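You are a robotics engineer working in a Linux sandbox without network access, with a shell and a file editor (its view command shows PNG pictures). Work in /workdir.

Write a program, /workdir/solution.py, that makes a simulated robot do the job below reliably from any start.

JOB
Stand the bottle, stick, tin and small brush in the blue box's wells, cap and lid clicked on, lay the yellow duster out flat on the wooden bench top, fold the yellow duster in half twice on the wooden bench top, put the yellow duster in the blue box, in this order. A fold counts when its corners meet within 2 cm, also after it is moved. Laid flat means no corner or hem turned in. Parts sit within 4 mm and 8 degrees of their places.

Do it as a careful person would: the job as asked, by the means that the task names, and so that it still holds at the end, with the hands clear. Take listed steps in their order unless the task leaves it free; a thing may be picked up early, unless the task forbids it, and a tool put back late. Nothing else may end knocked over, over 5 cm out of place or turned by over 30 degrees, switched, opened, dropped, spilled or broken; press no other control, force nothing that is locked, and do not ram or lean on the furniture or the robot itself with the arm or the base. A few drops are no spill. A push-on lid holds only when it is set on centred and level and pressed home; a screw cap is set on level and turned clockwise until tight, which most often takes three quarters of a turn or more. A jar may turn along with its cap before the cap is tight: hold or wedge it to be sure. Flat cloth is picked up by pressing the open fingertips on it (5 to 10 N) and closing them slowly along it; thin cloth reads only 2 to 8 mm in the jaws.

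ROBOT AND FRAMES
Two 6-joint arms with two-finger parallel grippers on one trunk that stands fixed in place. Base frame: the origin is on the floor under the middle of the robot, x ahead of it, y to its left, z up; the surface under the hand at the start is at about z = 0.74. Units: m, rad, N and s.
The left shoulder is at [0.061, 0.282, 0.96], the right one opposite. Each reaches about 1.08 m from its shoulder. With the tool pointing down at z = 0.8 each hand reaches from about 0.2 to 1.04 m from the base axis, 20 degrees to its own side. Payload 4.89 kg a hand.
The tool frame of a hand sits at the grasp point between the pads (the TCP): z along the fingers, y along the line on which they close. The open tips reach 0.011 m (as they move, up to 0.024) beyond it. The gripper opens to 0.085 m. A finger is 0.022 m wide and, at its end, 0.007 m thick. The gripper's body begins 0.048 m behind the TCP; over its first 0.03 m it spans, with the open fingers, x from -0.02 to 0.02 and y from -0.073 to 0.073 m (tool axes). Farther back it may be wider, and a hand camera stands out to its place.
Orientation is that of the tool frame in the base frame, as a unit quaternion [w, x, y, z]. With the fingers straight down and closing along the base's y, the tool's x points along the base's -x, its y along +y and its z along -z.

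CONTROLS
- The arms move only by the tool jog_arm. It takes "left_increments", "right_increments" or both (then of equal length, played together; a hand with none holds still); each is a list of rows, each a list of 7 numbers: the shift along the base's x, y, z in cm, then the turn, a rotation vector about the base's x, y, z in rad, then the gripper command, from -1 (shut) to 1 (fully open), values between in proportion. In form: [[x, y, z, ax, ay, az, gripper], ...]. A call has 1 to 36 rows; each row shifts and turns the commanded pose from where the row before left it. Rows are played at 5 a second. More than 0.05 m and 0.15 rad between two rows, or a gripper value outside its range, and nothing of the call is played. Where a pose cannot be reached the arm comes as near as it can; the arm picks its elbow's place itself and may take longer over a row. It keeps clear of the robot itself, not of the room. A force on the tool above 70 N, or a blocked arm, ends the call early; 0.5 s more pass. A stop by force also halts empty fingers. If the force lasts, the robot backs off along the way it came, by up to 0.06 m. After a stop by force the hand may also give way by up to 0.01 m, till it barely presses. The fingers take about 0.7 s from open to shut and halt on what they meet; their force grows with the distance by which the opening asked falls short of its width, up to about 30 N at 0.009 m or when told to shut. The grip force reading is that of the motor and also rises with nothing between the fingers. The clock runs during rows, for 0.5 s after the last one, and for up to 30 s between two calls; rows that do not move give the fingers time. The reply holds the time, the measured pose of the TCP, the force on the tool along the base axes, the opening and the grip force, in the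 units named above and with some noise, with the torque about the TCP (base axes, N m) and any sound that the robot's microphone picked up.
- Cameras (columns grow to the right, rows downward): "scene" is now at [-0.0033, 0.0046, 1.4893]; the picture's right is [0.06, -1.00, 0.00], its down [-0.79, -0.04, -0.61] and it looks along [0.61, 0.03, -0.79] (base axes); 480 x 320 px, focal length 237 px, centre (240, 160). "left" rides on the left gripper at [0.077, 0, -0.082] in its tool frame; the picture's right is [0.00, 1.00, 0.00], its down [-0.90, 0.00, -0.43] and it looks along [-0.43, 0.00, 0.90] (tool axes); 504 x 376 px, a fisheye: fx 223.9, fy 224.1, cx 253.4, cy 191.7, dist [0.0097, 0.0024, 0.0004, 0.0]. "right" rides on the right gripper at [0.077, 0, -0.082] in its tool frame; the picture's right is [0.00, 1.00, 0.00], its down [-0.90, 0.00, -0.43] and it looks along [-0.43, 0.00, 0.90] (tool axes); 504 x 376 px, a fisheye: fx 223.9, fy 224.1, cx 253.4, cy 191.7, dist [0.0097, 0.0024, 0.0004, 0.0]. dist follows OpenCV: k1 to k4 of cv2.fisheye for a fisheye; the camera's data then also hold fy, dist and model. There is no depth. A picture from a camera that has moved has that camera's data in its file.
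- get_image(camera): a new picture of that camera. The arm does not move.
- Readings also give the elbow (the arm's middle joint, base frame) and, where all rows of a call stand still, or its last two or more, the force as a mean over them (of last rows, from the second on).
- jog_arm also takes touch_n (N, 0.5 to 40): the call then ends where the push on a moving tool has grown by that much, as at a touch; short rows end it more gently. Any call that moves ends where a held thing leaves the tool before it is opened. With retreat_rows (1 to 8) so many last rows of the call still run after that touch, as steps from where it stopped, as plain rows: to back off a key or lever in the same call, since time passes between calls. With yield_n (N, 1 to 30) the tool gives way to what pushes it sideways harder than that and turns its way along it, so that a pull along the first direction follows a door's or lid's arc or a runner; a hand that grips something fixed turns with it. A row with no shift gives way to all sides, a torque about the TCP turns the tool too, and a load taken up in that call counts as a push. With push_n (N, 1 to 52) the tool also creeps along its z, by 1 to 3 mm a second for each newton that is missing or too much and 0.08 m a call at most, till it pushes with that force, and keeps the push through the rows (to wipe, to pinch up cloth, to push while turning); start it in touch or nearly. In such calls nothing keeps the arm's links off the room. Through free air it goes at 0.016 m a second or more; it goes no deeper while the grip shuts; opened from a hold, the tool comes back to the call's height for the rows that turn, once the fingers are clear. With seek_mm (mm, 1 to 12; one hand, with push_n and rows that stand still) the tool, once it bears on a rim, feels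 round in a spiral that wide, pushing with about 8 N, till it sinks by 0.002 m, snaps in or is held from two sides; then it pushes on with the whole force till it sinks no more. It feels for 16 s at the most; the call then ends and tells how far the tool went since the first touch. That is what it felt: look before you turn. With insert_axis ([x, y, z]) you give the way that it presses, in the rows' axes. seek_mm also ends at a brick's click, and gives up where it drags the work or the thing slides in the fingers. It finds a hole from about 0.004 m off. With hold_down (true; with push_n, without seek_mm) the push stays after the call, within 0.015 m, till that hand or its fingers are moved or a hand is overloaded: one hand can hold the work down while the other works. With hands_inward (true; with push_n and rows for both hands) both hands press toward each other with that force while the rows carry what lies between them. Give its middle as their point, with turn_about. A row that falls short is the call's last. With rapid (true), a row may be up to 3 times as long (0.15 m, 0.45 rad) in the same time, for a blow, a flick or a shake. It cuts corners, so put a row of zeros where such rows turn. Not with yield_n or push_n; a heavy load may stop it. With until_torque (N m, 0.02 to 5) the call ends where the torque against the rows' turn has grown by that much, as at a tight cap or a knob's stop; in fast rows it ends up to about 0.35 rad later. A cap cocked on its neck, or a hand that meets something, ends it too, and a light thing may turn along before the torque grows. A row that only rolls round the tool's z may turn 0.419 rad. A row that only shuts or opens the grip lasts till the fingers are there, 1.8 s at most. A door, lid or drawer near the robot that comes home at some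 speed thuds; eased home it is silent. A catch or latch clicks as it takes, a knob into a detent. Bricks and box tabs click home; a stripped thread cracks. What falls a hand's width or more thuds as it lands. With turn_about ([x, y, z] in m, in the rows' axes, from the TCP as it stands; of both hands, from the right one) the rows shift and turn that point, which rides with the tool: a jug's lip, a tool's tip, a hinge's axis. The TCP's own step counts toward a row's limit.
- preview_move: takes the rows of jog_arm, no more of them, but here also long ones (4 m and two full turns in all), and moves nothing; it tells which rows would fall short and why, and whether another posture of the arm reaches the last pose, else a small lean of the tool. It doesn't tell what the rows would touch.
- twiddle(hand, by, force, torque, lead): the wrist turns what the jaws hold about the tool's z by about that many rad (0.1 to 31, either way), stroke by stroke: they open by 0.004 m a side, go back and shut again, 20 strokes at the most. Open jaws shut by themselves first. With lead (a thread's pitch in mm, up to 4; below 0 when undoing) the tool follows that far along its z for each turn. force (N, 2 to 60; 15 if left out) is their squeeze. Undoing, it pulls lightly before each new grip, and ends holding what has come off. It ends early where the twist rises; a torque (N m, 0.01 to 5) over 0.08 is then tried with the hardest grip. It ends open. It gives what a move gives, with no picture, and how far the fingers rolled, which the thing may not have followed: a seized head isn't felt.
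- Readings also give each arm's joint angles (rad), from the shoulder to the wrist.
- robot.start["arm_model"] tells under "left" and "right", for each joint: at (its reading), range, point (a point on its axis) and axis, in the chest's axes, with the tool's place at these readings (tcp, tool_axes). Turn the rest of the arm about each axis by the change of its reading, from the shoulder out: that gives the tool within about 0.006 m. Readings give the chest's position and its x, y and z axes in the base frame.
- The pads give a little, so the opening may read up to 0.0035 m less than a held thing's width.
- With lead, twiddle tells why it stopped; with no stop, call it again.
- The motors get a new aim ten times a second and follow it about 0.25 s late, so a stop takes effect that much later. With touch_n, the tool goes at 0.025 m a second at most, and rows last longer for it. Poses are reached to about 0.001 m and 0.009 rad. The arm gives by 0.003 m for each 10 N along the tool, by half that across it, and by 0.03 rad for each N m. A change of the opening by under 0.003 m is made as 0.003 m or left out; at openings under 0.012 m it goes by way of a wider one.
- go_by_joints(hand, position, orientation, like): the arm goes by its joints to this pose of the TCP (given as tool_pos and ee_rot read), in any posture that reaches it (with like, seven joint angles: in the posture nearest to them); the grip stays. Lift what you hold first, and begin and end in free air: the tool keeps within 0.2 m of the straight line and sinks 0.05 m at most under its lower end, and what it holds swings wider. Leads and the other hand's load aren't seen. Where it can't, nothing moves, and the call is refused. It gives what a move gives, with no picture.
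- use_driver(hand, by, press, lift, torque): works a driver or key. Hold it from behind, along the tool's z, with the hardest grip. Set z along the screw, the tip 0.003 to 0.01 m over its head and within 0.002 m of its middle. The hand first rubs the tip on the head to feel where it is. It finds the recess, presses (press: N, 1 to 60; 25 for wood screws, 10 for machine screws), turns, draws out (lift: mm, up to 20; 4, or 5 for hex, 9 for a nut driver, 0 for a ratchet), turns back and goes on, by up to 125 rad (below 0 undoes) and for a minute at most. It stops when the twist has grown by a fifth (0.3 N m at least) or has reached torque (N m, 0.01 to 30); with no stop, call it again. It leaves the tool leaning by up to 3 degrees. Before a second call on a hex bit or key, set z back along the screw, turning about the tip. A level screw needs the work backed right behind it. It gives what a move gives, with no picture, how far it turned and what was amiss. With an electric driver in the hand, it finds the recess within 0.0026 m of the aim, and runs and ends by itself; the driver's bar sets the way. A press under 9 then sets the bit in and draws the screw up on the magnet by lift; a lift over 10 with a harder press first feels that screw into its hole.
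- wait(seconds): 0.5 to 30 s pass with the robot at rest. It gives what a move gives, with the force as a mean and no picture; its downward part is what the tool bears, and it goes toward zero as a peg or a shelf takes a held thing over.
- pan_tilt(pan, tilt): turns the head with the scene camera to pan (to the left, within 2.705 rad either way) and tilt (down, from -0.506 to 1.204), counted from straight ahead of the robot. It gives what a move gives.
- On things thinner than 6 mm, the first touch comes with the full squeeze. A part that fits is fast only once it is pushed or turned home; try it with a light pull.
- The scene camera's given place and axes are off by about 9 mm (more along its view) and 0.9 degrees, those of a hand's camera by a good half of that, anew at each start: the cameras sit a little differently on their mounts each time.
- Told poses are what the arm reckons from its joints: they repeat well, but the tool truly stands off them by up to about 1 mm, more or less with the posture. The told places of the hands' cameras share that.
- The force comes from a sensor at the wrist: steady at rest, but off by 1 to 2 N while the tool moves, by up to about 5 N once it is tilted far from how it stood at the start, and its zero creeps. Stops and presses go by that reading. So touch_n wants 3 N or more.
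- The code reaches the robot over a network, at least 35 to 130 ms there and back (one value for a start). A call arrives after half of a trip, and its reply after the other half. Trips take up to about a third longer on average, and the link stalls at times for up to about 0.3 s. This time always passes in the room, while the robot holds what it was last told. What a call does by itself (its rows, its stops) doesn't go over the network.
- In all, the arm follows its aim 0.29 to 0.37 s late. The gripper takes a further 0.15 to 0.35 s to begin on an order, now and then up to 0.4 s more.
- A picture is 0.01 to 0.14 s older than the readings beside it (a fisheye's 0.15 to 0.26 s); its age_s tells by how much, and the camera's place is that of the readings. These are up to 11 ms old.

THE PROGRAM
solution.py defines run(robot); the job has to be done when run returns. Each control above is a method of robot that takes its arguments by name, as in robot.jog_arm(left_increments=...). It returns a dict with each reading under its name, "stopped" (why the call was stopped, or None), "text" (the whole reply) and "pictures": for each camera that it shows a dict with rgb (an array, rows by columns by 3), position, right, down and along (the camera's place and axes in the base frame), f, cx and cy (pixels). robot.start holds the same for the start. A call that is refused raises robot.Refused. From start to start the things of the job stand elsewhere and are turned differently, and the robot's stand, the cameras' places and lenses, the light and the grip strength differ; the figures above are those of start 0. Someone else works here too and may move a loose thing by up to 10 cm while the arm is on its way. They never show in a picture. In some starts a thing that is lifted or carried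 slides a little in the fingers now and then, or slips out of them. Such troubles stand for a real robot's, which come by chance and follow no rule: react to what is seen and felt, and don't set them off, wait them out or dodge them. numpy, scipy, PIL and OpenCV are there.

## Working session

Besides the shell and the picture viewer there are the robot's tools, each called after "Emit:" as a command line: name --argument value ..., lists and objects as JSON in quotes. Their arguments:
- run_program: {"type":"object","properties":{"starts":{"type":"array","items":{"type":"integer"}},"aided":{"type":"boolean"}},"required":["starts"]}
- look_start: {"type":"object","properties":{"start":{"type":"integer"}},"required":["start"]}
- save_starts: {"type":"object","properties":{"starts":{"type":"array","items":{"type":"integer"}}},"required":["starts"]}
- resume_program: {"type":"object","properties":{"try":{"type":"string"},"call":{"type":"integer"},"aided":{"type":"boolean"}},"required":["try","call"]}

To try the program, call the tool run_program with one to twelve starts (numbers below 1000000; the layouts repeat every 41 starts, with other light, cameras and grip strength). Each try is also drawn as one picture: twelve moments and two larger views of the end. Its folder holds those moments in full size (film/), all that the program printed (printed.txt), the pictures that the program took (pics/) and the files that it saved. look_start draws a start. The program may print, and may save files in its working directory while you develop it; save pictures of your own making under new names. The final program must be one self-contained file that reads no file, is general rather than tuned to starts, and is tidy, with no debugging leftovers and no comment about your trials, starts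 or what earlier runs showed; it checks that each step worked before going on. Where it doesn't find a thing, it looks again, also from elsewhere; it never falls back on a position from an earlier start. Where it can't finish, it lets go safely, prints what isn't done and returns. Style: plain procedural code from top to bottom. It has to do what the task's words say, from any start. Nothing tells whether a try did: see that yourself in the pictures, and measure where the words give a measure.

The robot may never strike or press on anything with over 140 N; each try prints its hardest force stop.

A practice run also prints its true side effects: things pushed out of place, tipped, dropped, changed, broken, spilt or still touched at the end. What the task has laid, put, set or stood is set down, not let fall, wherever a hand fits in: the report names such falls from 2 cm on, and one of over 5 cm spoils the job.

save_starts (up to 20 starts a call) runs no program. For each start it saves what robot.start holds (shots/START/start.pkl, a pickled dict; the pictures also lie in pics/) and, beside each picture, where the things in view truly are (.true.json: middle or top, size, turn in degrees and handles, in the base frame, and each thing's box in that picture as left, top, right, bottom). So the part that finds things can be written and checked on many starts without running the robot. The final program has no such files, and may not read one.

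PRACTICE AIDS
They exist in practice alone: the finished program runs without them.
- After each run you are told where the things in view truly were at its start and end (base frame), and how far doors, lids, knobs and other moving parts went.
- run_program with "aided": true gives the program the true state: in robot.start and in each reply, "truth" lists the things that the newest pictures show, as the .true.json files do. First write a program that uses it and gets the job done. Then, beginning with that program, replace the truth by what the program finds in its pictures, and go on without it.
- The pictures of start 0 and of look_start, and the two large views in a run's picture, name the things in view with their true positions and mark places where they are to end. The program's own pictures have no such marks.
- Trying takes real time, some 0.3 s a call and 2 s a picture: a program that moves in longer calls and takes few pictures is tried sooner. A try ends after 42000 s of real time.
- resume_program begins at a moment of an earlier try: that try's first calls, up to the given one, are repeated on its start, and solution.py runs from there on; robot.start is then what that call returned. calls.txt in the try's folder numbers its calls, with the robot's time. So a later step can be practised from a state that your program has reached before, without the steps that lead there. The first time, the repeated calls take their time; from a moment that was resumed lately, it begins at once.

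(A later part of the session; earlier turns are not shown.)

```bash
cd /workdir/dev; cat p9_run.py; cat p6_cloth.py; cat smoke.py
```

```text
# ---------------------------------------------------------------- the job

def begin(robot):
    st.robot, st.heard, st.done, st.rounds, st.folded = robot, [], [], 0, False
    st.grip, st.load = {hand: 1.0 for hand in HANDS}, {hand: None for hand in HANDS}
    st.not_upright, st.lifted, st.uncovered = {name: [] for name in PARTS}, None, None
    st.mounts, st.places, st.patches = {hand: [] for hand in HANDS}, {}, {}
    keep(robot.start)


def clear_away(hand):
    """Set down what the hand still holds, right where it is, and take the hand out of the way."""
    if st.grip[hand] == -1 and opening(hand) > 0.0005:
        play({hand: [[0, 0, -0.4, 0, 0, 0, -1.0]] * 100}, touch_n=5)
        set_jaws([hand], opening(hand) + 0.02)
        shift(hand, 0.1 * UP, 0.02)
    st.load[hand] = None
    travel({hand: [(at_height(tool_position(hand), max(tool_position(hand)[2], 0.95)), *yaw_and_lean(tool_rotation(hand))),
                   (PARK[hand], 0.0, NO_LEAN)]})


def run(robot):
    begin(robot)
    try:
        first_look()
        for name in PARTS:
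            pack_part(name)
        pack_duster()
    except Trouble as trouble:
        print("Stopped, because", trouble)
        print("Not in the box:", ", ".join([name for name in PARTS if name not in st.done] + ["folded duster"]))
    for hand in HANDS:
        try:
            clear_away(hand)
        except Trouble as trouble:
            print("The %s hand is not clear:" % hand, trouble)


# ---------------------------------------------------------------- handling the duster

def holds_cloth(hand):
    return opening(hand) > 0.0005


def level_pose(hand, points, yaw, width):
    """The pose nearest to upright at this yaw that has both open fingertips on the first point, and serves for the others."""
    options = [(2 * abs(tilt) + abs(turn) + flip / 3, yaw + turn + flip, tilt) for flip in (0.0, math.pi)
               for turn in np.arange(-3, 4) * 0.4 for tilt in np.arange(-14, 15) * 0.05]
    for _, yaw, tilt in sorted(options):
        lean = tilt * heading(yaw)[:2]
        back = 0.011 * abs(math.sin(tilt)) * UP - attitude(yaw, lean).apply([0, 0, tip_length(width)])
        if all(can_reach(hand, point + back + z * UP, yaw, lean) for point in points for z in (0.0, 0.07)):
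            return points[0] + back, yaw, lean
    raise Trouble("the %s hand cannot reach the duster" % hand)


def come_down(hand, position, yaw, lean):
    """Bring the hand over a pose and lower it till it touches."""
    approach(hand, position + 0.06 * UP, yaw, lean)
    travel({hand: [(position + 0.022 * UP, yaw, lean)]}, 0.02)
    play({hand: [[0, 0, -0.4, 0, 0, 0, st.grip[hand]]] * 8}, touch_n=4)


def pinch(hand, point, yaw, width, inward=np.zeros(3)):
    """Press the open fingertips on the cloth and close them along it; tells whether they hold cloth.

    The finger on the inward side, if one is given, stays where it is.
    """
    st.grip[hand] = grip_command(width)
    position, yaw, lean = level_pose(hand, [at_height(point, TABLE)], yaw, width)
    come_down(hand, position, yaw, lean)
    widths = [*np.linspace(width, 0.014, round((width - 0.014) / 0.006) + 1), 0.0]
    closing = heading(yaw + math.pi / 2)
    drift = 50 * np.sign(inward @ closing) * closing
    rows = [[*(drift * (a - b)), 0, 0, 0, grip_command(b)] for a, b in zip(widths, widths[1:])]
    play({hand: still_rows(hand, 3) + rows + [[0.0] * 6 + [-1.0]] * 4}, push_n=7)
    return holds_cloth(hand)


def pull_duster_from(place):
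    """Draw the duster a few centimetres away from a part that it covers."""
    cloth = np.c_[st.patches["duster"][0], np.full(len(st.patches["duster"][0]), TABLE)]
    near = cloth[np.linalg.norm(cloth - place, axis=1) < 0.1]
    if len(near):
        away = heading(bearing(near.mean(0) - place))
        yaw = bearing(away) - math.pi / 2
        hand = min(HANDS, key=lambda hand: flat_distance(shoulder(hand), place))
        park(HANDS[hand == "left"])
        if pinch(hand, place + 0.06 * away, yaw + math.pi * (abs(wrap(yaw - arm_heading(hand, place))) > 1.6), 0.04):
            shift(hand, 0.02 * UP + 0.045 * away, 0.012)
            shift(hand, 0.015 * (away - UP), 0.012)
        set_jaws([hand], 0.04)
        shift(hand, 0.08 * UP, 0.02)
# kinematic mock: runs solution.py (with wrappers) on a saved start; parts skipped, duster outlines faked by stage
import sys,os,pickle,glob,json,math,inspect,numpy as np
from scipy.spatial.transform import Rotation as R
os.makedirs('/tmp/smoke',exist_ok=True); os.chdir('/tmp/smoke')
src=open('/workdir/solution.py').read()
for s in [int(a) for a in sys.argv[1:]] or [0]:
    G={'__name__':'sol'}; exec(compile(src,'solution.py','exec'),G); st=G['st']
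    start=pickle.load(open(f'/workdir/shots/{s}/start.pkl','rb'))
    j=json.load(open(glob.glob(f'/workdir/shots/{s}/**/*scene*.true.json',recursive=True)[0])); j=j if isinstance(j,list) else j.get('things',j)
    T={t['name']:t for t in j}
    class Robot:
        Refused=RuntimeError
        def __init__(me): me.start=dict(start,truth=j); me.r=dict(me.start); me.r['text']=''; me.r['stopped']=None
        def jog_arm(me,**k):
            r=dict(me.r); n=0
            for h in('left','right'):
                rows=k.get(h+'_increments')
                if not rows: continue
                assert 0<len(rows)<=36 and (not n or n==len(rows)); n=len(rows)
                p=np.array(r[h+'_tool_pos'],float); w,x,y,z=r[h+'_ee_rot']; q=R.from_quat([x,y,z,w]); lim=3 if k.get('rapid') else 1
                for row in rows:
                    assert len(row)==7 and np.linalg.norm(row[:3])<=5*lim and np.linalg.norm(row[3:6])<=.15*lim and -1<=row[6]<=1,row
                    if 'touch_n' in k and row is not rows[0] and (abs(row[2])<1e-6 or p[2]<0.765): continue
                    p=p+np.array(row[:3])/100; q=R.from_rotvec(row[3:6])*q
                x,y,z,w=q.as_quat(); r[h+'_tool_pos']=p; r[h+'_ee_rot']=[w,x,y,z]; r[h+'_opening']=max(.002,(row[6]+1)/2*.085)
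            r['time_s']+=.5+n/5; me.r=r; return r
        def wait(me,seconds): return me.r
        def preview_move(me,**k): return dict(text='')
        def get_image(me,camera): return dict(pictures={camera:start['pictures'][camera]},truth=j)
    def first_look():
        b=T['wooden bench top']; a=st.bench_yaw=math.radians(b['yaw']); H=G['heading']
        st.bench_corner=np.array(b['top'])-0.75*H(a)-0.40*H(a+math.pi/2); st.box=G['on_bench'](0.185,0.165); st.box_yaw=a
    def poly(*P):
        P=np.array(P,float); return np.concatenate([np.linspace(a,b,int(np.linalg.norm(b-a)/.001),endpoint=False) for a,b in zip(P,np.roll(P,-1,0))])
    rect=lambda u0,u1,v0,v1: poly((u0,v0),(u1,v0),(u1,v1),(u0,v1))
    seen=[0]
    def outline(view,*a):
        f=[x.function for x in inspect.stack(0)]; L=G['LANE']; k=sum(n in globals().setdefault('done',[]) for n in ())
        fr={x.function:x.frame for x in inspect.stack(0)[::-1]}
        if 'trail_from_corner' in f: return poly((.02,.67),(.2,.43),(.32,.41),(.29,.52))
        if 'take_two_corners' in f: return poly((.13,.69),(.09,.40),(.37,.42))
        if 'lay_sheet' in f: return rect(-.03,.24,L-.15,L+.15)
        if 'hang_over_end' in f: s=fr['hang_over_end'].f_locals; w=s['shape'].sides[1]/2; return rect(-.014,s['length']-.016,s['lane']-w,s['lane']+w)
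        if 'quarter_turn' in f: s=fr['quarter_turn'].f_locals; w=s['shape'].sides[0]/2; return rect(.03,.03+0.31,s['lane']-w,s['lane']+w)
        if 'fold' in f and 'lay_out' not in f: s=fr['fold'].f_locals; w=s['width']/2; return rect(.035,.19,s['lane']-w,s['lane']+w)
        if 'put_in_box' in f: return rect(.07,.22,.09,.24)
        seen[0]+=1
        return [poly((.07,.4),(.19,.31),(.19,.53),(.07,.52)),poly((.03,.38),(.31,.38),(.3,.6),(.25,.66),(.03,.66)),rect(-.01,.25,L-.152,L+.152),rect(.015,.32,L-.152,L+.152)][min(seen[0]-1,3)]
    G.update(first_look=first_look,pack_part=lambda n:st.done.append(n),duster_outline=outline,look=lambda h:None)
    G["survey"]=lambda:None; G['see_corner']=lambda h,n:np.array(n); G['locate_box']=lambda v:None; G['share_behind']=lambda:1
    def pose(h,p,y,l=np.zeros(2),f=G['pose']):
        r=f(h,p,y,l)
        if np.abs(r[2]-l).max()>1e-6 and 'edge_paths' in [x.function for x in inspect.stack(0)]: print('  lean added',h,np.round([*G['bench_uv'](p),p[2]-.74],3),np.round(np.linalg.norm(r[2]-l),2))
        return r
    G['pose']=pose
    r=Robot(); G['run'](r); print(s,'ok, time',round(r.r['time_s']))
```

```bash
cd /workdir/dev; cat p7_flat.py
```

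```text
# ---------------------------------------------------------------- seeing the duster

def is_duster(view, points):
    tint = sample(view.tint, project(view, points), np.nan)
    return (tint[..., 1] > 0.27) & (tint[..., 0] > -0.2)


def largest_outline(points, marked):
    """The outline, as u and v on the bench, of the largest patch of marked points in a millimetre grid."""
    mask = cv2.morphologyEx(np.uint8(marked), cv2.MORPH_OPEN, np.ones((3, 3)))
    mask = cv2.morphologyEx(mask, cv2.MORPH_CLOSE, cv2.getStructuringElement(cv2.MORPH_ELLIPSE, (15, 15)))
    outline = max(cv2.findContours(mask, cv2.RETR_EXTERNAL, cv2.CHAIN_APPROX_NONE)[0], key=cv2.contourArea, default=None)
    if outline is None or cv2.contourArea(outline) < 600:
        raise Trouble("the duster is not to be seen")
    return bench_uv(points[outline[:, 0, 1], outline[:, 0, 0]])


def duster_outline(view):
    points = grid_points(on_bench(0.25, BENCH_WIDTH / 2, TABLE + 0.003), st.bench_yaw, 0.35, BENCH_WIDTH / 2, 0.001)
    return largest_outline(points, is_duster(view, points))


def see_duster(hand, place, height=0.36, yaw=0.0):
    """Look down on this place of the bench; returns the duster's outline."""
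    return duster_outline(look_at(hand, on_bench(*place), height, st.bench_yaw + yaw))


def find_duster():
    """The duster's outline, wherever on the work place it lies."""
    for place in ((0.18, LANE), (0.3, 0.3), (0.15, 0.25)):
        try:
            outline = see_duster("left", place)
        except Trouble:
            continue
        middle = (outline.min(0) + outline.max(0)) / 2
        return outline if flat_distance(middle, place) < 0.12 else see_duster("left", middle)
    raise Trouble("the duster is not to be seen")


def plane_axes(yaw):
    return np.array([heading(yaw)[:2], heading(yaw + math.pi / 2)[:2]])


def sharpest_tip(outline):
    """The point of the outline's hull, clear of the box and the bench's end, with the least cloth round about it."""
    disc = np.concatenate([rim(radius, 0.0, 36)[0][:, :2] for radius in (0.025, 0.04)])
    border, cylinders = np.float32(outline[::4]), posts()
    tips = [tip for tip in cv2.convexHull(border)[:, 0]
            if tip[0] > 0.02 and clearance(np.array([[*on_bench(*tip), 0.035]]), cylinders) > 0]
    return min(tips, default=None,
               key=lambda tip: sum(cv2.pointPolygonTest(border, tuple(spot), False) > 0 for spot in tip + disc))


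def blunt_corner(outline):
    """If the duster lies doubled along its diagonal, the corner at which its two layers are open; otherwise None."""
    hull = cv2.convexHull(np.float32(outline))[:, 0]
    first, last = np.unravel_index(np.argmax(np.linalg.norm(hull[:, None] - hull, axis=2)), (len(hull), len(hull)))
    heights = np.abs((hull - hull[first]) @ plane_axes(bearing(hull[last] - hull[first]))[1])
    triangle = flat_distance(hull[first], hull[last]) * heights.max() / 2
    return hull[np.argmax(heights)] if max(0.024, cv2.contourArea(np.float32(outline)) / 1.36) < triangle else None


def first_hold(outline):
    """The tip to lift the duster by, and how far inside it: where it lies in layers, far enough to get only the upper one."""
    if st.folded:
        return shape_of(outline).near["left"], 0.058
    corner = blunt_corner(outline)
    return (sharpest_tip(outline), 0.026) if corner is None else (corner, 0.075)


def outline_corner(points):
    """Where the two edges meet, for an outline that has its corner at about the origin and its inside below zero."""
    nearest = points[np.argmin(np.linalg.norm(points, axis=1))]
    edges = [points[(points[:, k] > points[:, 1 - k]) & (np.abs(points[:, 1 - k] + 0.024) < 0.015), k] for k in (0, 1)]
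    if min(len(edge) for edge in edges) < 10:
        return nearest
    corner = np.array([np.median(edge) for edge in edges])
    return corner if flat_distance(corner, nearest) < 0.012 else nearest


def shape_of(outline):
    """The rectangle that fits the outline, the outline's near and far corners on each hand's side, and the worst gap."""
    middle, _, angle = cv2.minAreaRect(np.float32(outline))
    yaw = wrap(math.radians(angle), math.pi / 2)

    def misfit(numbers):
        return np.max(np.abs((outline - numbers[:2]) @ plane_axes(numbers[2]).T) - numbers[3:], 1)

    guess = [*middle, yaw, *np.abs((outline - middle) @ plane_axes(yaw).T).max(0)]
    numbers = least_squares(misfit, guess, loss="soft_l1", f_scale=0.001).x
    middle, axes, half = numbers[:2], plane_axes(numbers[2]), numbers[3:]
    corners, gaps = [], []
    for signs in np.array([[-1, 1], [-1, -1], [1, 1], [1, -1]]):
        points = (outline - middle) @ axes.T * signs - half
        corners.append(middle + (outline_corner(points) + half) * signs @ axes)
        gaps.append((np.linalg.norm(points, axis=1).min(), middle + half * signs @ axes))
    return SimpleNamespace(middle=middle, yaw=numbers[2], sides=2 * half, area=cv2.contourArea(np.float32(outline)),
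                           near=dict(zip(HANDS, corners[:2])), far=dict(zip(HANDS, corners[2:])),
                           corner_gaps=gaps, gap=max(np.abs(misfit(numbers)).max(), *(gap for gap, _ in gaps)))


# ---------------------------------------------------------------- laying the duster out

def bench_lean(lean):
    return lean @ plane_axes(st.bench_yaw)


def tip_pose(hand, place, height, yaw, lean=NO_LEAN):
    """The pose with the shut fingertips at this height over a place; place, yaw and lean count from the bench."""
    tip, yaw, lean = on_bench(*place, TABLE + height), st.bench_yaw + yaw, bench_lean(lean)
    _, _, lean = pose(hand, tip - attitude(yaw, lean).apply([0, 0, tip_length(0.0)]), yaw, lean)
    return tip - attitude(yaw, lean).apply([0, 0, tip_length(0.0)]), yaw, lean


def tip_place(hand):
    return bench_uv(tool_position(hand) + tool_rotation(hand).apply([0, 0, tip_length(0.0)]))


def span_held():
    return flat_distance(tip_place("left"), tip_place("right"))


def lead(paths, step=0.03):
    """Lead the hands through their poses, and make sure that they got there."""
    stopped = travel(paths, step)
    if stopped or any(np.linalg.norm(tool_position(hand) - paths[hand][-1][0]) > 0.012 for hand in paths):
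        raise Trouble(stopped or "the hands did not get where they should")


def carry(hand, stations, step=0.03):
    """Lead one hand with the cloth through stations of (place, height, yaw)."""
    lead({hand: [tip_pose(hand, *station) for station in stations]}, step)


def carry_between(span, stations, step=0.03):
    """Lead both hands, span apart and facing each other, through stations of (middle, height, yaw of the right)."""
    lead({hand: [tip_pose(hand, middle + SIDE[hand] * span / 2 * heading(yaw)[:2], height, yaw + math.pi * (hand == "left"))
                 for middle, height, yaw in stations] for hand in HANDS}, step)


def lift_and_stretch(middle, height, yaw):
    """Lift the duster with both hands and draw them apart till it is taut; returns a span just short of that."""
    left, right = tip_place("left"), tip_place("right")
    carry_between(max(span_held() - 0.015, 0.17),
                  [((left + right) / 2, height / 2, bearing(left - right)), (middle, height, yaw)], 0.04)
    along = 0.4 * heading(st.bench_yaw + yaw)
    play({hand: [[*(SIDE[hand] * along), 0, 0, 0, -1.0]] * 25 for hand in HANDS}, touch_n=3.5)
    return span_held() - 0.012


def lift_off(hands):
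    """Raise the hands off the duster, and then draw them in a little."""
    play({hand: [[*(-inward * heading(bearing(tool_position(hand) - shoulder(hand)))[:2]), rise, 0, 0, 0, st.grip[hand]]
                 for inward, rise in ((0.0, 1.0), (0.0, 1.0), (0.9, 2.5), (0.9, 3.0))] for hand in hands})


def let_go(hands):
    set_jaws(hands, 0.05)
    play({hand: still_rows(hand, 2) for hand in hands})
    lift_off(hands)


def take_cloth(hand, place, yaw, inward=np.zeros(2)):
    """Pinch the duster at a place; after a miss, once more, wider and further inward."""
    for wider in (0.0, 0.015):
        if pinch(hand, on_bench(*(place + 0.8 * wider * inward)), st.bench_yaw + yaw, 0.044 + wider,
                 on_bench(*inward) - on_bench(0.0, 0.0)):
            return
        let_go([hand])
    raise Trouble("the fingers did not catch the duster")


def outline_ring(outline, tip, radius):
    return outline[np.abs(np.linalg.norm(outline - tip, axis=1) - radius) < 0.003]


def take_tip(outline, tip, bite):
    """Pinch the duster with the left hand inside a tip of its outline, or in its middle if there is none."""
    if tip is None:
        take_cloth("left", outline.mean(0), 0.0)
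    else:
        inward = unit(outline_ring(outline, tip, 0.04).mean(0) - tip)
        take_cloth("left", tip + bite * inward, bearing(inward))


def take_hem(hand, outline, corner, towards, distance=0.022):
    """Pinch the hem that leads from a corner towards a place, so that the ridge between the fingers runs along it."""
    along, inward = plane_axes(bearing(towards - corner))
    inward *= np.sign((outline.mean(0) - corner) @ inward)
    take_cloth(hand, corner + distance * along + 0.031 * inward, bearing(along), inward)


def trail_from_corner(outline):
    """Hang the duster from a tip and trail it over the bench top. Its tail is a corner: go on till the held tip is one too."""
    yaw, landing = -0.72, np.array([0.38, LANE - 0.16])
    tip, first_bite = first_hold(outline)
    along, st.folded = heading(yaw)[:2], False
    for bite, length in ((first_bite, 0.35), (0.026, 0.33), (0.045, 0.32), (0.026, 0.31), (0.045, 0.3)):
        take_tip(outline, tip, bite)
        held, turn = tip_place("left"), tool_yaw("left") - st.bench_yaw
        carry("left", [(held, 0.27, turn), (np.maximum(held, [0.0, 0.4]), 0.31, turn), (landing, 0.42, yaw)], 0.045)
        carry("left", [(landing - way * along, height, yaw)
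                       for way, height in ((0.1, 0.32), (0.22, 0.19), (0.33, 0.07), (0.4, 0.04), (0.48, 0.03))], 0.035)
        outline = see_duster("right", landing - 0.12 * along, 0.24, yaw + math.pi)
        tip = max(outline, key=lambda place: (place - landing) @ along)
        if flat_distance(tip, tip_place("left")) > length:
            return outline, tip
        let_go(["left"])
        park("right")
    raise Trouble("no corner of the duster was found")


def take_two_corners(outline):
    """Hang the duster from a corner and from a hem beside the opposite one: a neighbouring corner hangs lowest."""
    outline, tail = trail_from_corner(outline)
    aside = plane_axes(bearing(tip_place("left") - tail))[1]
    hem = max(outline_ring(outline, tail, 0.1), key=lambda place: abs((place - tail) @ aside) - 0.2 * place[1])
    take_hem("right", outline, tail, hem, 0.1)
    across, start, yaw = heading(math.pi / 4)[:2], np.array([0.03, LANE - 0.17]), 3 * math.pi / 4
    span = lift_and_stretch(start + 0.03 * across, 0.28, yaw)
    carry_between(span, [(start + way * across, height, yaw) for way, height in
                         ((0.0, 0.25), (0.07, 0.17), (0.16, 0.08), (0.22, 0.04), (0.31, 0.03))], 0.025)
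    let_go(["right"])
    outline = see_duster("right", start + 0.1 * across, 0.24, math.pi / 2)
    take_hem("right", outline, outline[np.argmin(outline @ across)], tip_place("left"))


def draw_sheet(span, stations):
    carry_between(span, [(np.array([u, LANE]), height, math.pi / 2) for u, height in stations], 0.025)


def share_behind():
    """How much of the bench top behind the hands the trailing duster covers."""
    points = grid_points(on_bench(0.22, LANE), st.bench_yaw, 0.08, 0.15, 0.005)
    return np.any([is_duster(look(hand), points) for hand in HANDS], 0).mean()


def lay_sheet():
    """Trail the duster along the bench top by two corners; if enough of it lies there, let the hem fall open over the end."""
    span = lift_and_stretch(np.array([0.33, LANE]), 0.31, math.pi / 2)
    if not 0.17 < span < 0.31:
        raise Trouble("the hands do not hold two neighbouring corners")
    draw_sheet(span, ((0.36, 0.29), (0.31, 0.24), (0.2, 0.14), (0.1, 0.05), (0.06, 0.025)))
    if share_behind() > 0.47:
        draw_sheet(span, [(-0.02, 0.018)])
    let_go(HANDS)
    park("right")


def slide(place, yaw, by, turn=0.0):
    """Press the left hand's open fingertips on the flat duster, and shift and turn it with them."""
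    st.grip["left"] = 1.0
    by = by * (1 + 0.005 / max(np.linalg.norm(by), 0.04))
    come_down("left", *level_pose("left", [on_bench(*place), on_bench(*(place + by))], st.bench_yaw + yaw, FULL_OPEN))
    count = max(2, math.ceil(np.linalg.norm(by) / 0.012), math.ceil(abs(turn) / 0.08))
    step = [*(100 * by @ plane_axes(st.bench_yaw) / count), 0, 0, 0, TURN_SLIP * turn / count, 1.0]
    play({"left": still_rows("left", 2) + [step] * count + still_rows("left", 1)}, push_n=4)
    lift_off(["left"])


def smooth_corners(shape):
    """Stroke each blunt corner outward with the shut fingertips just clear of the flat cloth, and press it down."""
    st.grip["left"] = -1.0
    for gap, corner in shape.corner_gaps:
        if gap > 0.007:
            outward = unit(corner - shape.middle)
            start, end = (on_bench(*(corner - inside * outward)) for inside in (0.035 + 2 * gap, 0.014))
            come_down("left", *level_pose("left", [start, end], st.bench_yaw + bearing(outward) + math.pi / 2, 0.0))
            shift("left", 0.0025 * UP)
            shift("left", end - start, 0.006)
            play({"left": still_rows("left", 6)}, push_n=6)
            lift_off(["left"])


def see_shape(middle, length):
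    """The duster's shape, seen from no higher than its length asks."""
    return shape_of(see_duster("left", middle, 0.09 + length))


def put_duster_down():
    """Leave the duster on the bench top, whichever hands hold it."""
    holding = [hand for hand in HANDS if st.grip[hand] == -1]
    try:
        if holding:
            play({hand: [[0, 0, 2.5, 0, 0, 0, -1.0]] * 3 for hand in holding})
        if len(holding) == 2:
            draw_sheet(np.clip(span_held(), 0.13, 0.24), ((0.08, 0.2), (0.3, 0.035)))
        elif holding:
            hand, other = holding[0], HANDS[holding[0] == "left"]
            approach(other, *(tip_pose(other, (-0.03, LANE + 0.15), 0.3, 0.0) if other == "left" else (PARK[other], 0.0)))
            carry(hand, [((u, LANE - 0.08), height, 0.0) for u, height in ((0.1, 0.22), (0.3, 0.035))])
    except Trouble as trouble:
        print("duster:", trouble)
    set_jaws(HANDS, 0.05)
    for hand in HANDS:
        if tool_position(hand)[2] < TABLE + 0.12:
            shift(hand, 0.1 * UP, 0.025)
    park("right")


def lies_open(shape, gap):
    return min(shape.sides) > DUSTER - 0.012 and shape.gap < gap


def tidy_sheet():
    """Draw the duster back from over the bench's end and smooth its corners, as need be; returns its outline and shape."""
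    outline = find_duster()
    shape = shape_of(outline)
    if outline[:, 0].min() < 0.003 and shape.area > 0.035:
        far = (shape.far["left"] + shape.far["right"]) / 2
        turn = np.clip(math.pi / 2 - bearing(shape.far["left"] - shape.far["right"]), -0.3, 0.3)
        slide(far - [0.045, 0.0], 0.0, [max(DUSTER + 0.022, far[0] + 0.02), LANE] - far, turn)
        outline = find_duster()
        shape = shape_of(outline)
    if lies_open(shape, 0.032) and not lies_open(shape, 0.009):
        smooth_corners(shape)
        outline = find_duster()
    return outline, shape_of(outline)


def best_edge(shape):
    """The ends of the edge to lift next: the longer one in reach, or that which brings a blunt corner to the bench's end."""
    edges = [(shape.near["left"], shape.near["right"]), (shape.near["right"], shape.far["right"])]
    if lies_open(shape, 0.032):
        return edges[np.argmax([gap for gap, _ in shape.corner_gaps]) // 2]
    return max(edges, key=lambda ends: flat_distance(*ends))


def lay_out():
    """Lay the duster out flat; returns its shape."""
    park("right")
    for attempt in range(8):
        outline, shape = tidy_sheet()
        if lies_open(shape, 0.011 + 0.0005 * attempt):
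            return shape
        if st.reply["time_s"] > PATIENCE:
            break
        ends = best_edge(shape)
        if flat_distance(*ends) > 0.25 and shape.area > 0.055 and (attempt != 4 or lies_open(shape, 0.032)):
            take_hem("left", outline, *ends)
            take_hem("right", outline, *ends[::-1])
        else:
            take_two_corners(outline)
        lay_sheet()
    raise Trouble("the duster does not lie flat")
```

```bash
cd /workdir/dev; cat p0_head.py; cat p2_vision.py; cat ustage.py; nproc; uptime
```

```text
"""Pack the care kit, lay the duster out flat, fold it twice and put it in the box."""
import math
from types import SimpleNamespace

import cv2
import numpy as np
from scipy.ndimage import gaussian_filter1d
from scipy.optimize import least_squares
from scipy.spatial.transform import Rotation

HANDS = ("left", "right")
SIDE = {"left": 1.0, "right": -1.0}
UP = np.array([0.0, 0.0, 1.0])
TABLE = 0.74
FULL_OPEN = 0.085
CAMERA_AT = np.array([0.078, 0.0, -0.0809])
CAMERA_AXES = np.array([[0.0, -0.9027, -0.4303], [1.0, 0.0, 0.0], [0.0, -0.4303, 0.9027]])
LONGEST_STRETCH = 0.808
NO_LEAN = np.zeros(2)
PARK = {"left": np.array([0.45, 0.36, 1.02]), "right": np.array([0.42, -0.5, 1.02])}
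LOOKOUTS = (("right", 0.42, 0.32), ("left", 0.34, 0.6), ("left", 0.16, 0.52), ("left", 0.16, 0.26))

BENCH_WIDTH = 0.8
BOX = (0.1537, 0.1162)
FOAM = 0.031
FOAM_EDGE = 0.075
WELL_LINE = 0.113
WELL_FLOOR = 0.014
LANE = 0.52
DUSTER = 0.31
PATIENCE = 2400
OVERHANG = 0.016
INSET = 0.026
TURN_SLIP = 1.09
SPLAY = {"left": 0.0, "right": 0.25}
MOST_TILT = {"left": 1.1, "right": 0.69}
LANDING = ({"left": (-0.001, -0.001), "right": (0.003, -0.001)}, {"left": (0.0045, 0.0), "right": (0.0045, 0.0)})
DRAPE = ((0.003, 0.03, 1.0), (0.02, 0.15, 0.5), (-0.045, 0.29, 0.1), (-0.04, 0.26, 0.1), (0.06, 0.235, 0.1), (0.17, 0.17, 0.25),
         (0.255, 0.12, 0.4), (0.297, 0.09, 0.45), (0.185, 0.095, 0.55), (0.13, 0.06, 0.7), (0.095, 0.04, 0.7))
DRAPE_AGAIN = ((0.05, 0.2, 0.4), (0.0, 0.32, 0.1), (-0.045, 0.32, 0.1)) + DRAPE[3:]
INTO_BOX = ((0.062, 0.2, 0.3), (0.062, 0.16, 0.3), (-0.01, 0.085, 0.45), (-0.062, 0.035, 0.6), (-0.09, 0.019, 0.62))
SCOOP = ((-0.004, -0.028), (-0.005, -0.016), (-0.011, -0.005), (-0.009, 0.001), (-0.003, 0.002))

# A colour: how its tints (red/green, green/blue, brightness) differ from the wood's, and their tolerances.
WOOD = ((0.0, 0.0, 0.0), (0.07, 0.1, 0.6))
BLUE = ((-0.45, -0.6, -0.2), (0.25, 0.25, 0.9))
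YELLOW = ((0.04, 0.75, -0.45), (0.17, 0.4, 1.0))
GREEN = ((-0.55, 0.05, -0.4), (0.3, 0.25, 0.9))
BROWN = ((0.17, -0.02, -0.85), (0.16, 0.27, 0.55))
DARK = ((-0.1, -0.23, -1.25), (0.16, 0.25, 0.85))
HOLLOW = ((-0.45, -0.05, -1.6), (0.35, 0.35, 0.85))
METAL = ((-0.14, -0.23, 0.0), (0.13, 0.2, 0.7))
GREY_FOAM = ((-0.18, -0.3, -0.65), (0.14, 0.17, 0.45))

# A part: its height, its colour and the patch that has it, its tiers (radius or half sides, foot, top),
# how far below its top the fingertips hold it, and either its well (offset along the row of wells, size)
# or the part that it closes and how high its foot sits above that part's.
PARTS = {
    "bottle": SimpleNamespace(
        size=0.019, height=0.1, colour=((-0.11, -0.2, 0.0), (0.1, 0.14, 0.55)), patch=(0.019, 0.01, 0.078),
        tiers=[(0.019, 0.0, 0.068), (0.0135, 0.088, 0.088), (0.0067, 0.0995, 0.0995)],
        depth=0.048, well=(0.0805, 0.0203), closes=()),
    "stick": SimpleNamespace(
        size=0.0105, height=0.058, colour=((0.7, -0.16, -0.5), (0.42, 0.25, 0.9)), patch=(0.0105, 0.006, 0.058),
        tiers=[(0.0097, 0.0, 0.0575), (0.0097, 0.0575, 0.0575)],
        depth=0.024, well=(0.0294, 0.01126), closes=()),
    "tin": SimpleNamespace(
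        size=0.024, height=0.038, colour=((0.0, 0.24, 0.18), (0.11, 0.17, 0.35)), patch=(0.02, 0.038, 0.038),
        tiers=[(0.0228, 0.0, 0.029), (0.0207, 0.0375, 0.0375)],
        depth=0.017, well=(-0.0256, 0.0253), closes=()),
    "brush": SimpleNamespace(
        size=(0.0275, 0.0135), height=0.034, colour=((0.16, 0.1, -0.25), (0.105, 0.2, 0.65)), patch=((0.0275, 0.0135), 0.03, 0.03),
        tiers=[((0.0275, 0.0135), 0.017, 0.032)],
        depth=0.013, well=(-0.0856, (0.0289, 0.0149)), closes=()),
    "cap": SimpleNamespace(
        size=0.017, height=0.027, colour=((-0.55, 0.1, -0.4), (0.36, 0.3, 0.9)), patch=(0.017, 0.0, 0.027),
        tiers=[(0.0166, 0.0, 0.0265), (0.0166, 0.0265, 0.0265)],
        depth=0.016, well=None, closes=("bottle", 0.078)),
    "lid": SimpleNamespace(
        size=0.025, height=0.011, colour=((-0.14, -0.24, 0.2), (0.1, 0.17, 0.5)), patch=(0.025, 0.011, 0.011),
        tiers=[(0.0243, 0.009, 0.0102)],
        depth=0.008, well=None, closes=("tin", 0.03)),
}

# For a part that has toppled: how far from its foot it is held, its foot's colour, and the bands
# (colour, radius or half sides, start, end) that lead from there to its top.
SKINS = {
    "bottle": (0.046, METAL, [(METAL, 0.019, 0.0, 0.076), (METAL, 0.0135, 0.076, 0.088), (METAL, 0.0067, 0.088, 0.1)]),
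    "stick": (0.034, DARK, [(DARK, 0.0105, 0.0, 0.011), (PARTS["stick"].colour, 0.0105, 0.011, 0.058)]),
    "tin": (0.021, BROWN, [(BROWN, 0.024, 0.0, 0.03), (METAL, 0.0215, 0.03, 0.038)]),
    "brush": (0.024, DARK, [(DARK, (0.026, 0.012), 0.0, 0.016), (PARTS["brush"].colour, (0.0275, 0.0135), 0.016, 0.034)]),
    "cap": (0.018, HOLLOW, [(PARTS["cap"].colour, 0.017, 0.0, 0.027)]),
}

# The lid upside down and on its edge: its size, and how far from its foot end and beyond its middle it is held.
LID_LIES = (SimpleNamespace(width=0.05, height=0.011, grip=0.025, beyond=0.0),
            SimpleNamespace(width=0.05, height=0.05, grip=0.013, beyond=0.0075))



# ---------------------------------------------------------------- pictures

def make_view(picture, position, axes, mount):
    """A picture with its camera's data, corrected for how the camera sits on its mount."""
    return SimpleNamespace(
        rgb=np.asarray(picture["rgb"], np.float32), position=position + axes @ mount[:3],
        axes=axes @ Rotation.from_rotvec(mount[3:]).as_matrix(), dist=picture.get("dist"),
        focal=np.array([picture["f"], picture.get("fy", picture["f"])]),
        centre=np.array([picture["cx"], picture["cy"]]))


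def in_lens(view, local):
    """Pixels of points given in the camera's own axes."""
    across = np.hypot(local[..., 0], local[..., 1]) + 1e-12
    if view.dist is None:
        scale = 1 / np.maximum(local[..., 2], 1e-3)
    else:
        angle = np.arctan2(across, local[..., 2])
        scale = angle * np.polyval([*view.dist[::-1], 1.0], angle ** 2) / across
    return view.centre + view.focal * local[..., :2] * scale[..., None]


def project(view, points):
    return in_lens(view, (points - view.position) @ view.axes)


def sample(image, pixels, outside=0.0):
    flat = pixels.reshape(-1, 2).astype(np.float32)
    rows = np.pad(flat, ((0, -len(flat) % 1024), (0, 0))).reshape(-1, 1024, 2)
    values = cv2.remap(image, rows, None, cv2.INTER_LINEAR, borderValue=(outside,) * 4)
    return values.reshape(-1, *image.shape[2:])[:len(flat)].reshape(pixels.shape[:-1] + image.shape[2:])


def edge_profiles(image, pixels, normals, reach):
    """Offsets along the normals, and how fast the image changes at each of them."""
    offsets = np.arange(-reach - 2, reach + 2.01, 0.25)
    line = pixels[:, None] + offsets[:, None] * normals[:, None]
    tangents = (normals[:, ::-1] * [1, -1])[:, None]
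    values = np.mean([sample(image, line + side * tangents) for side in (-1.0, 0.0, 1.0)], 0)
    return offsets[8:-8], gaussian_filter1d(values, 3.0, axis=1, order=1)[:, 8:-8] * 4


def search_outline(image, outline, guess, spans, rising):
    """The numbers, each within its span of the guess, that lay the outline on the clearest edges."""
    pixels, normals = outline(guess)
    moves = np.array([outline(guess + nudge)[0] - pixels for nudge in np.diag(spans) / 100]) * 100
    counts = np.minimum(np.round(np.linalg.norm(moves, axis=2).mean(1) / 1.5), 14).astype(int)
    tries = np.stack(np.meshgrid(*[np.arange(-n, n + 1) / max(n, 1) for n in counts]), -1).reshape(-1, len(guess))
    tried = pixels + np.tensordot(tries, moves, 1)
    light = cv2.GaussianBlur(np.log(image + 8), (0, 0), 1.0)
    change = sample(light, tried + 1.5 * normals) - sample(light, tried - 1.5 * normals)
    clearness = np.tanh(3 * (change.mean(2) if rising else np.linalg.norm(change, axis=2))).mean(1)
    return guess + tries[np.argmax(clearness)] * spans


def fit_outline(image, outline, guess, spans, spread, rising=False):
    """Fit the numbers of outline(numbers) -> (pixels, outward normals) to the image's edges.

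    Returns the numbers and the share of the outline under which an edge was found.
    """
    spread = np.add(spread, 1e-5)
    numbers = guess = search_outline(image, outline, np.array(guess, float), np.array(spans, float), rising)
    for reach in (5, 3, 2, 1.5):
        pixels, normals = outline(numbers)
        offsets, slopes = edge_profiles(image, pixels, normals, reach)
        strength = np.maximum(slopes.mean(2), 0) if rising else np.linalg.norm(slopes, axis=2)
        peak = np.clip(np.argmax(strength * np.exp(-0.3 * (offsets / reach) ** 2), 1), 1, len(offsets) - 2)
        before, at, after = (strength[np.arange(len(peak)), peak + k] for k in (-1, 0, 1))
        found = offsets[peak] + 0.125 * (after - before) / np.maximum(2 * at - before - after, 1e-6)
        weight = np.minimum(at / (np.median(at) + 1e-6), 1.0) * (at > np.maximum(before, after))
        jacobian = np.array([np.sum((outline(numbers + nudge)[0] - pixels) * normals, 1)
                             for nudge in np.diag(spread) / 100]).T * 100
        step = np.zeros(len(numbers))
        for tolerance in np.array([1.0, 0.6, 0.4, 0.25, 0.2, 0.2]) * reach:
            trust = weight / (tolerance ** 2 + (found - jacobian @ step) ** 2)
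            step = np.linalg.solve(jacobian.T @ (trust[:, None] * jacobian) + np.eye(len(step)),
                                   jacobian.T @ (trust * found) + (guess - numbers) / spread)
        numbers = numbers + step * spread
    return numbers, float(np.mean((np.abs(found - jacobian @ step) < 0.9) & (weight > 0.15)))


def in_picture(to_pixels, points, tangents, outward):
    """Pixels of outline points and the outline's outward normals there."""
    pixels = to_pixels(points)
    normals = (to_pixels(points + 1e-4 * tangents) - pixels)[..., ::-1] * [1, -1]
    side = np.sign(np.sum(normals * (to_pixels(points + 1e-4 * outward) - pixels), -1))
    return pixels, normals * (side / (np.linalg.norm(normals, axis=-1) + 1e-12))[..., None]


def straight_edges(edges, count):
    """Points, tangents and outward directions along edges given as (start, end, outward)."""
    start, end, outward = (np.repeat(np.array(column, float), count, 0) for column in zip(*edges))
    share = np.tile(np.linspace(0.12, 0.88, count), len(edges))[:, None]
    return start + share * (end - start), (end - start) / np.linalg.norm(end - start, axis=1)[:, None], outward


def rim(size, z=0.0, count=32):
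    """Points, tangents and outward directions round a level circle (radius) or rectangle (half sides)."""
    if np.ndim(size):
        x, y = size
        return straight_edges([((s * x, -y, z), (s * x, y, z), (s, 0, 0)) for s in (-1, 1)]
                              + [((-x, s * y, z), (x, s * y, z), (0, s, 0)) for s in (-1, 1)], count // 4)
    outward = np.array([heading((k + 0.5) * 2 * math.pi / count) for k in range(count)])
    return size * outward + z * UP, np.cross(UP, outward), outward


def joined(*outlines):
    return tuple(np.concatenate(column) for column in zip(*outlines))


def gripper_outline():
    """The edges of the open pads and of the palm that a hand's camera sees, in that camera's axes."""
    near, far, tip, middle, back = 0.01054, -0.00834, 0.0081, -0.01, -0.0281
    edges = []
    for side in (-1, 1):
        inner, outer, palm = side * 0.04156, side * 0.0496, side * 0.01495
        edges += [((near, inner, tip), (near, outer, tip), (1, 0, 1)),
                  ((near, inner, tip), (far, inner, tip), (0, -side, 1)),
                  ((far, inner, tip), (far, inner, middle), (0, -side, 0)),
                  ((far, inner, middle), (far, inner, back), (0, -side, 0)),
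                  ((far, inner, back), (far, (inner + outer) / 2, back), (-1, 0, -1)),
                  ((near, outer, tip), (near, outer, 0.0), (0, side, 0)),
                  ((0.0121, palm, -0.0497), (0.0121, palm / 2, -0.0497), (0, 0, 1)),
                  ((0.0121, palm, -0.0497), (0.0121, palm, -0.0517), (0, side, 0))]
    points, tangents, outward = straight_edges(edges, 6)
    return (points - CAMERA_AT) @ CAMERA_AXES, tangents @ CAMERA_AXES, outward @ CAMERA_AXES


def find_mount(view):
    """How a hand's camera sits on its mount, from where it shows the open gripper; and how well that fits."""
    edges = gripper_outline()

    def outline(mount):
        turn = Rotation.from_rotvec(mount[3:]).as_matrix()
        return in_picture(lambda points: in_lens(view, (points - mount[:3]) @ turn), *edges)

    fits = [fit_outline(view.rgb, outline, [0, 0, forward, 0, 0, 0], [0.013, 0.013, 0.009, 0, 0, 0], [0.005] * 3 + [0.007] * 3, True)
            for forward in (0.0, -0.018, 0.018)]
    return max(fits, key=lambda fit: fit[1])
# classify the overhead pictures of unaided runs; caches views in /tmp/stage_RUN.pkl
from ulib import *
def stages(r):
    f='/workdir/dev/cache/stage_%s.pkl'%r
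    if os.path.exists(f):
        S,g=pickle.load(open(f,'rb')); vars(st).update(g); return S
    E=uload(r); K=[k for k in sorted(E) if k>150]; S=[]; 
    def held(k): return E[k]['rot'][2,2]>-0.9 and E[k]['pos'][2]<0.83 and bench_uv(E[k]['pos'])[0]<0.15 and bench_uv(E[k]['pos'])[1]>0.3
    i=0
    while i<len(K):
        if held(K[i]) and E[K[i]]['hand']=='left' and i+1<len(K) and K[i+1]-K[i]==2 and held(K[i+1]):
            j=i
            while j<len(K) and held(K[j]): j+=1
            if j<len(K):
                V=lambda k:(k,E[k],uview(E[k]))
                S.append(dict(before=V(K[i-1]),held=[V(k) for k in K[i:j]],after=V(K[j]),then=[V(k) for k in K[j+1:j+5]],prior=[V(k) for k in K[i-4:i-1]]))
            i=j
        else: i+=1
    for s in S:
        for key in s:
            for k,e,v in (s[key] if isinstance(s[key],list) else [s[key]]): e.pop('pic',None); v.rgb=np.uint8(v.rgb); v.tint=np.float16(v.tint)
    os.makedirs('/workdir/dev/cache',exist_ok=True)
    pickle.dump((S,{k:getattr(st,k) for k in ('bench_corner','bench_yaw','box','box_yaw')}),open(f,'wb')); return S
def full(v): return SimpleNamespace(**{**vars(v),'rgb':np.float32(v.rgb),'tint':np.float32(v.tint),'likeness':{}})
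if __name__=='__main__':
    for r in sorted(sum([glob.glob('/workdir/runs/%s*'%a) for a in sys.argv[1:]],[])):
        r=r.split('/')[-1]; out=[]
        for s in stages(r):
            try: b=shape_of(duster_outline(full(s['before'][2]))); a=shape_of(duster_outline(full(s['after'][2])))
            except Trouble: out.append('?'); continue
            out.append('%d(%d):%.0fx%.0f>%.0fx%.0f g%.0f'%(s['after'][0],len(s['held'])//2-1,*(1000*b.sides),*(1000*a.sides),1000*a.gap))
        print(r[9:],*out,flush=True)
2
 08:37:38 up 1 day,  9:41,  0 users,  load average: 0.76, 0.93, 0.55
```

```bash
cd /workdir; ls dev/cache | wc -l; ls dev/cache | cut -c1-9 | sort | uniq -c
```

```text
24
     12 stage_056
     12 stage_062
```

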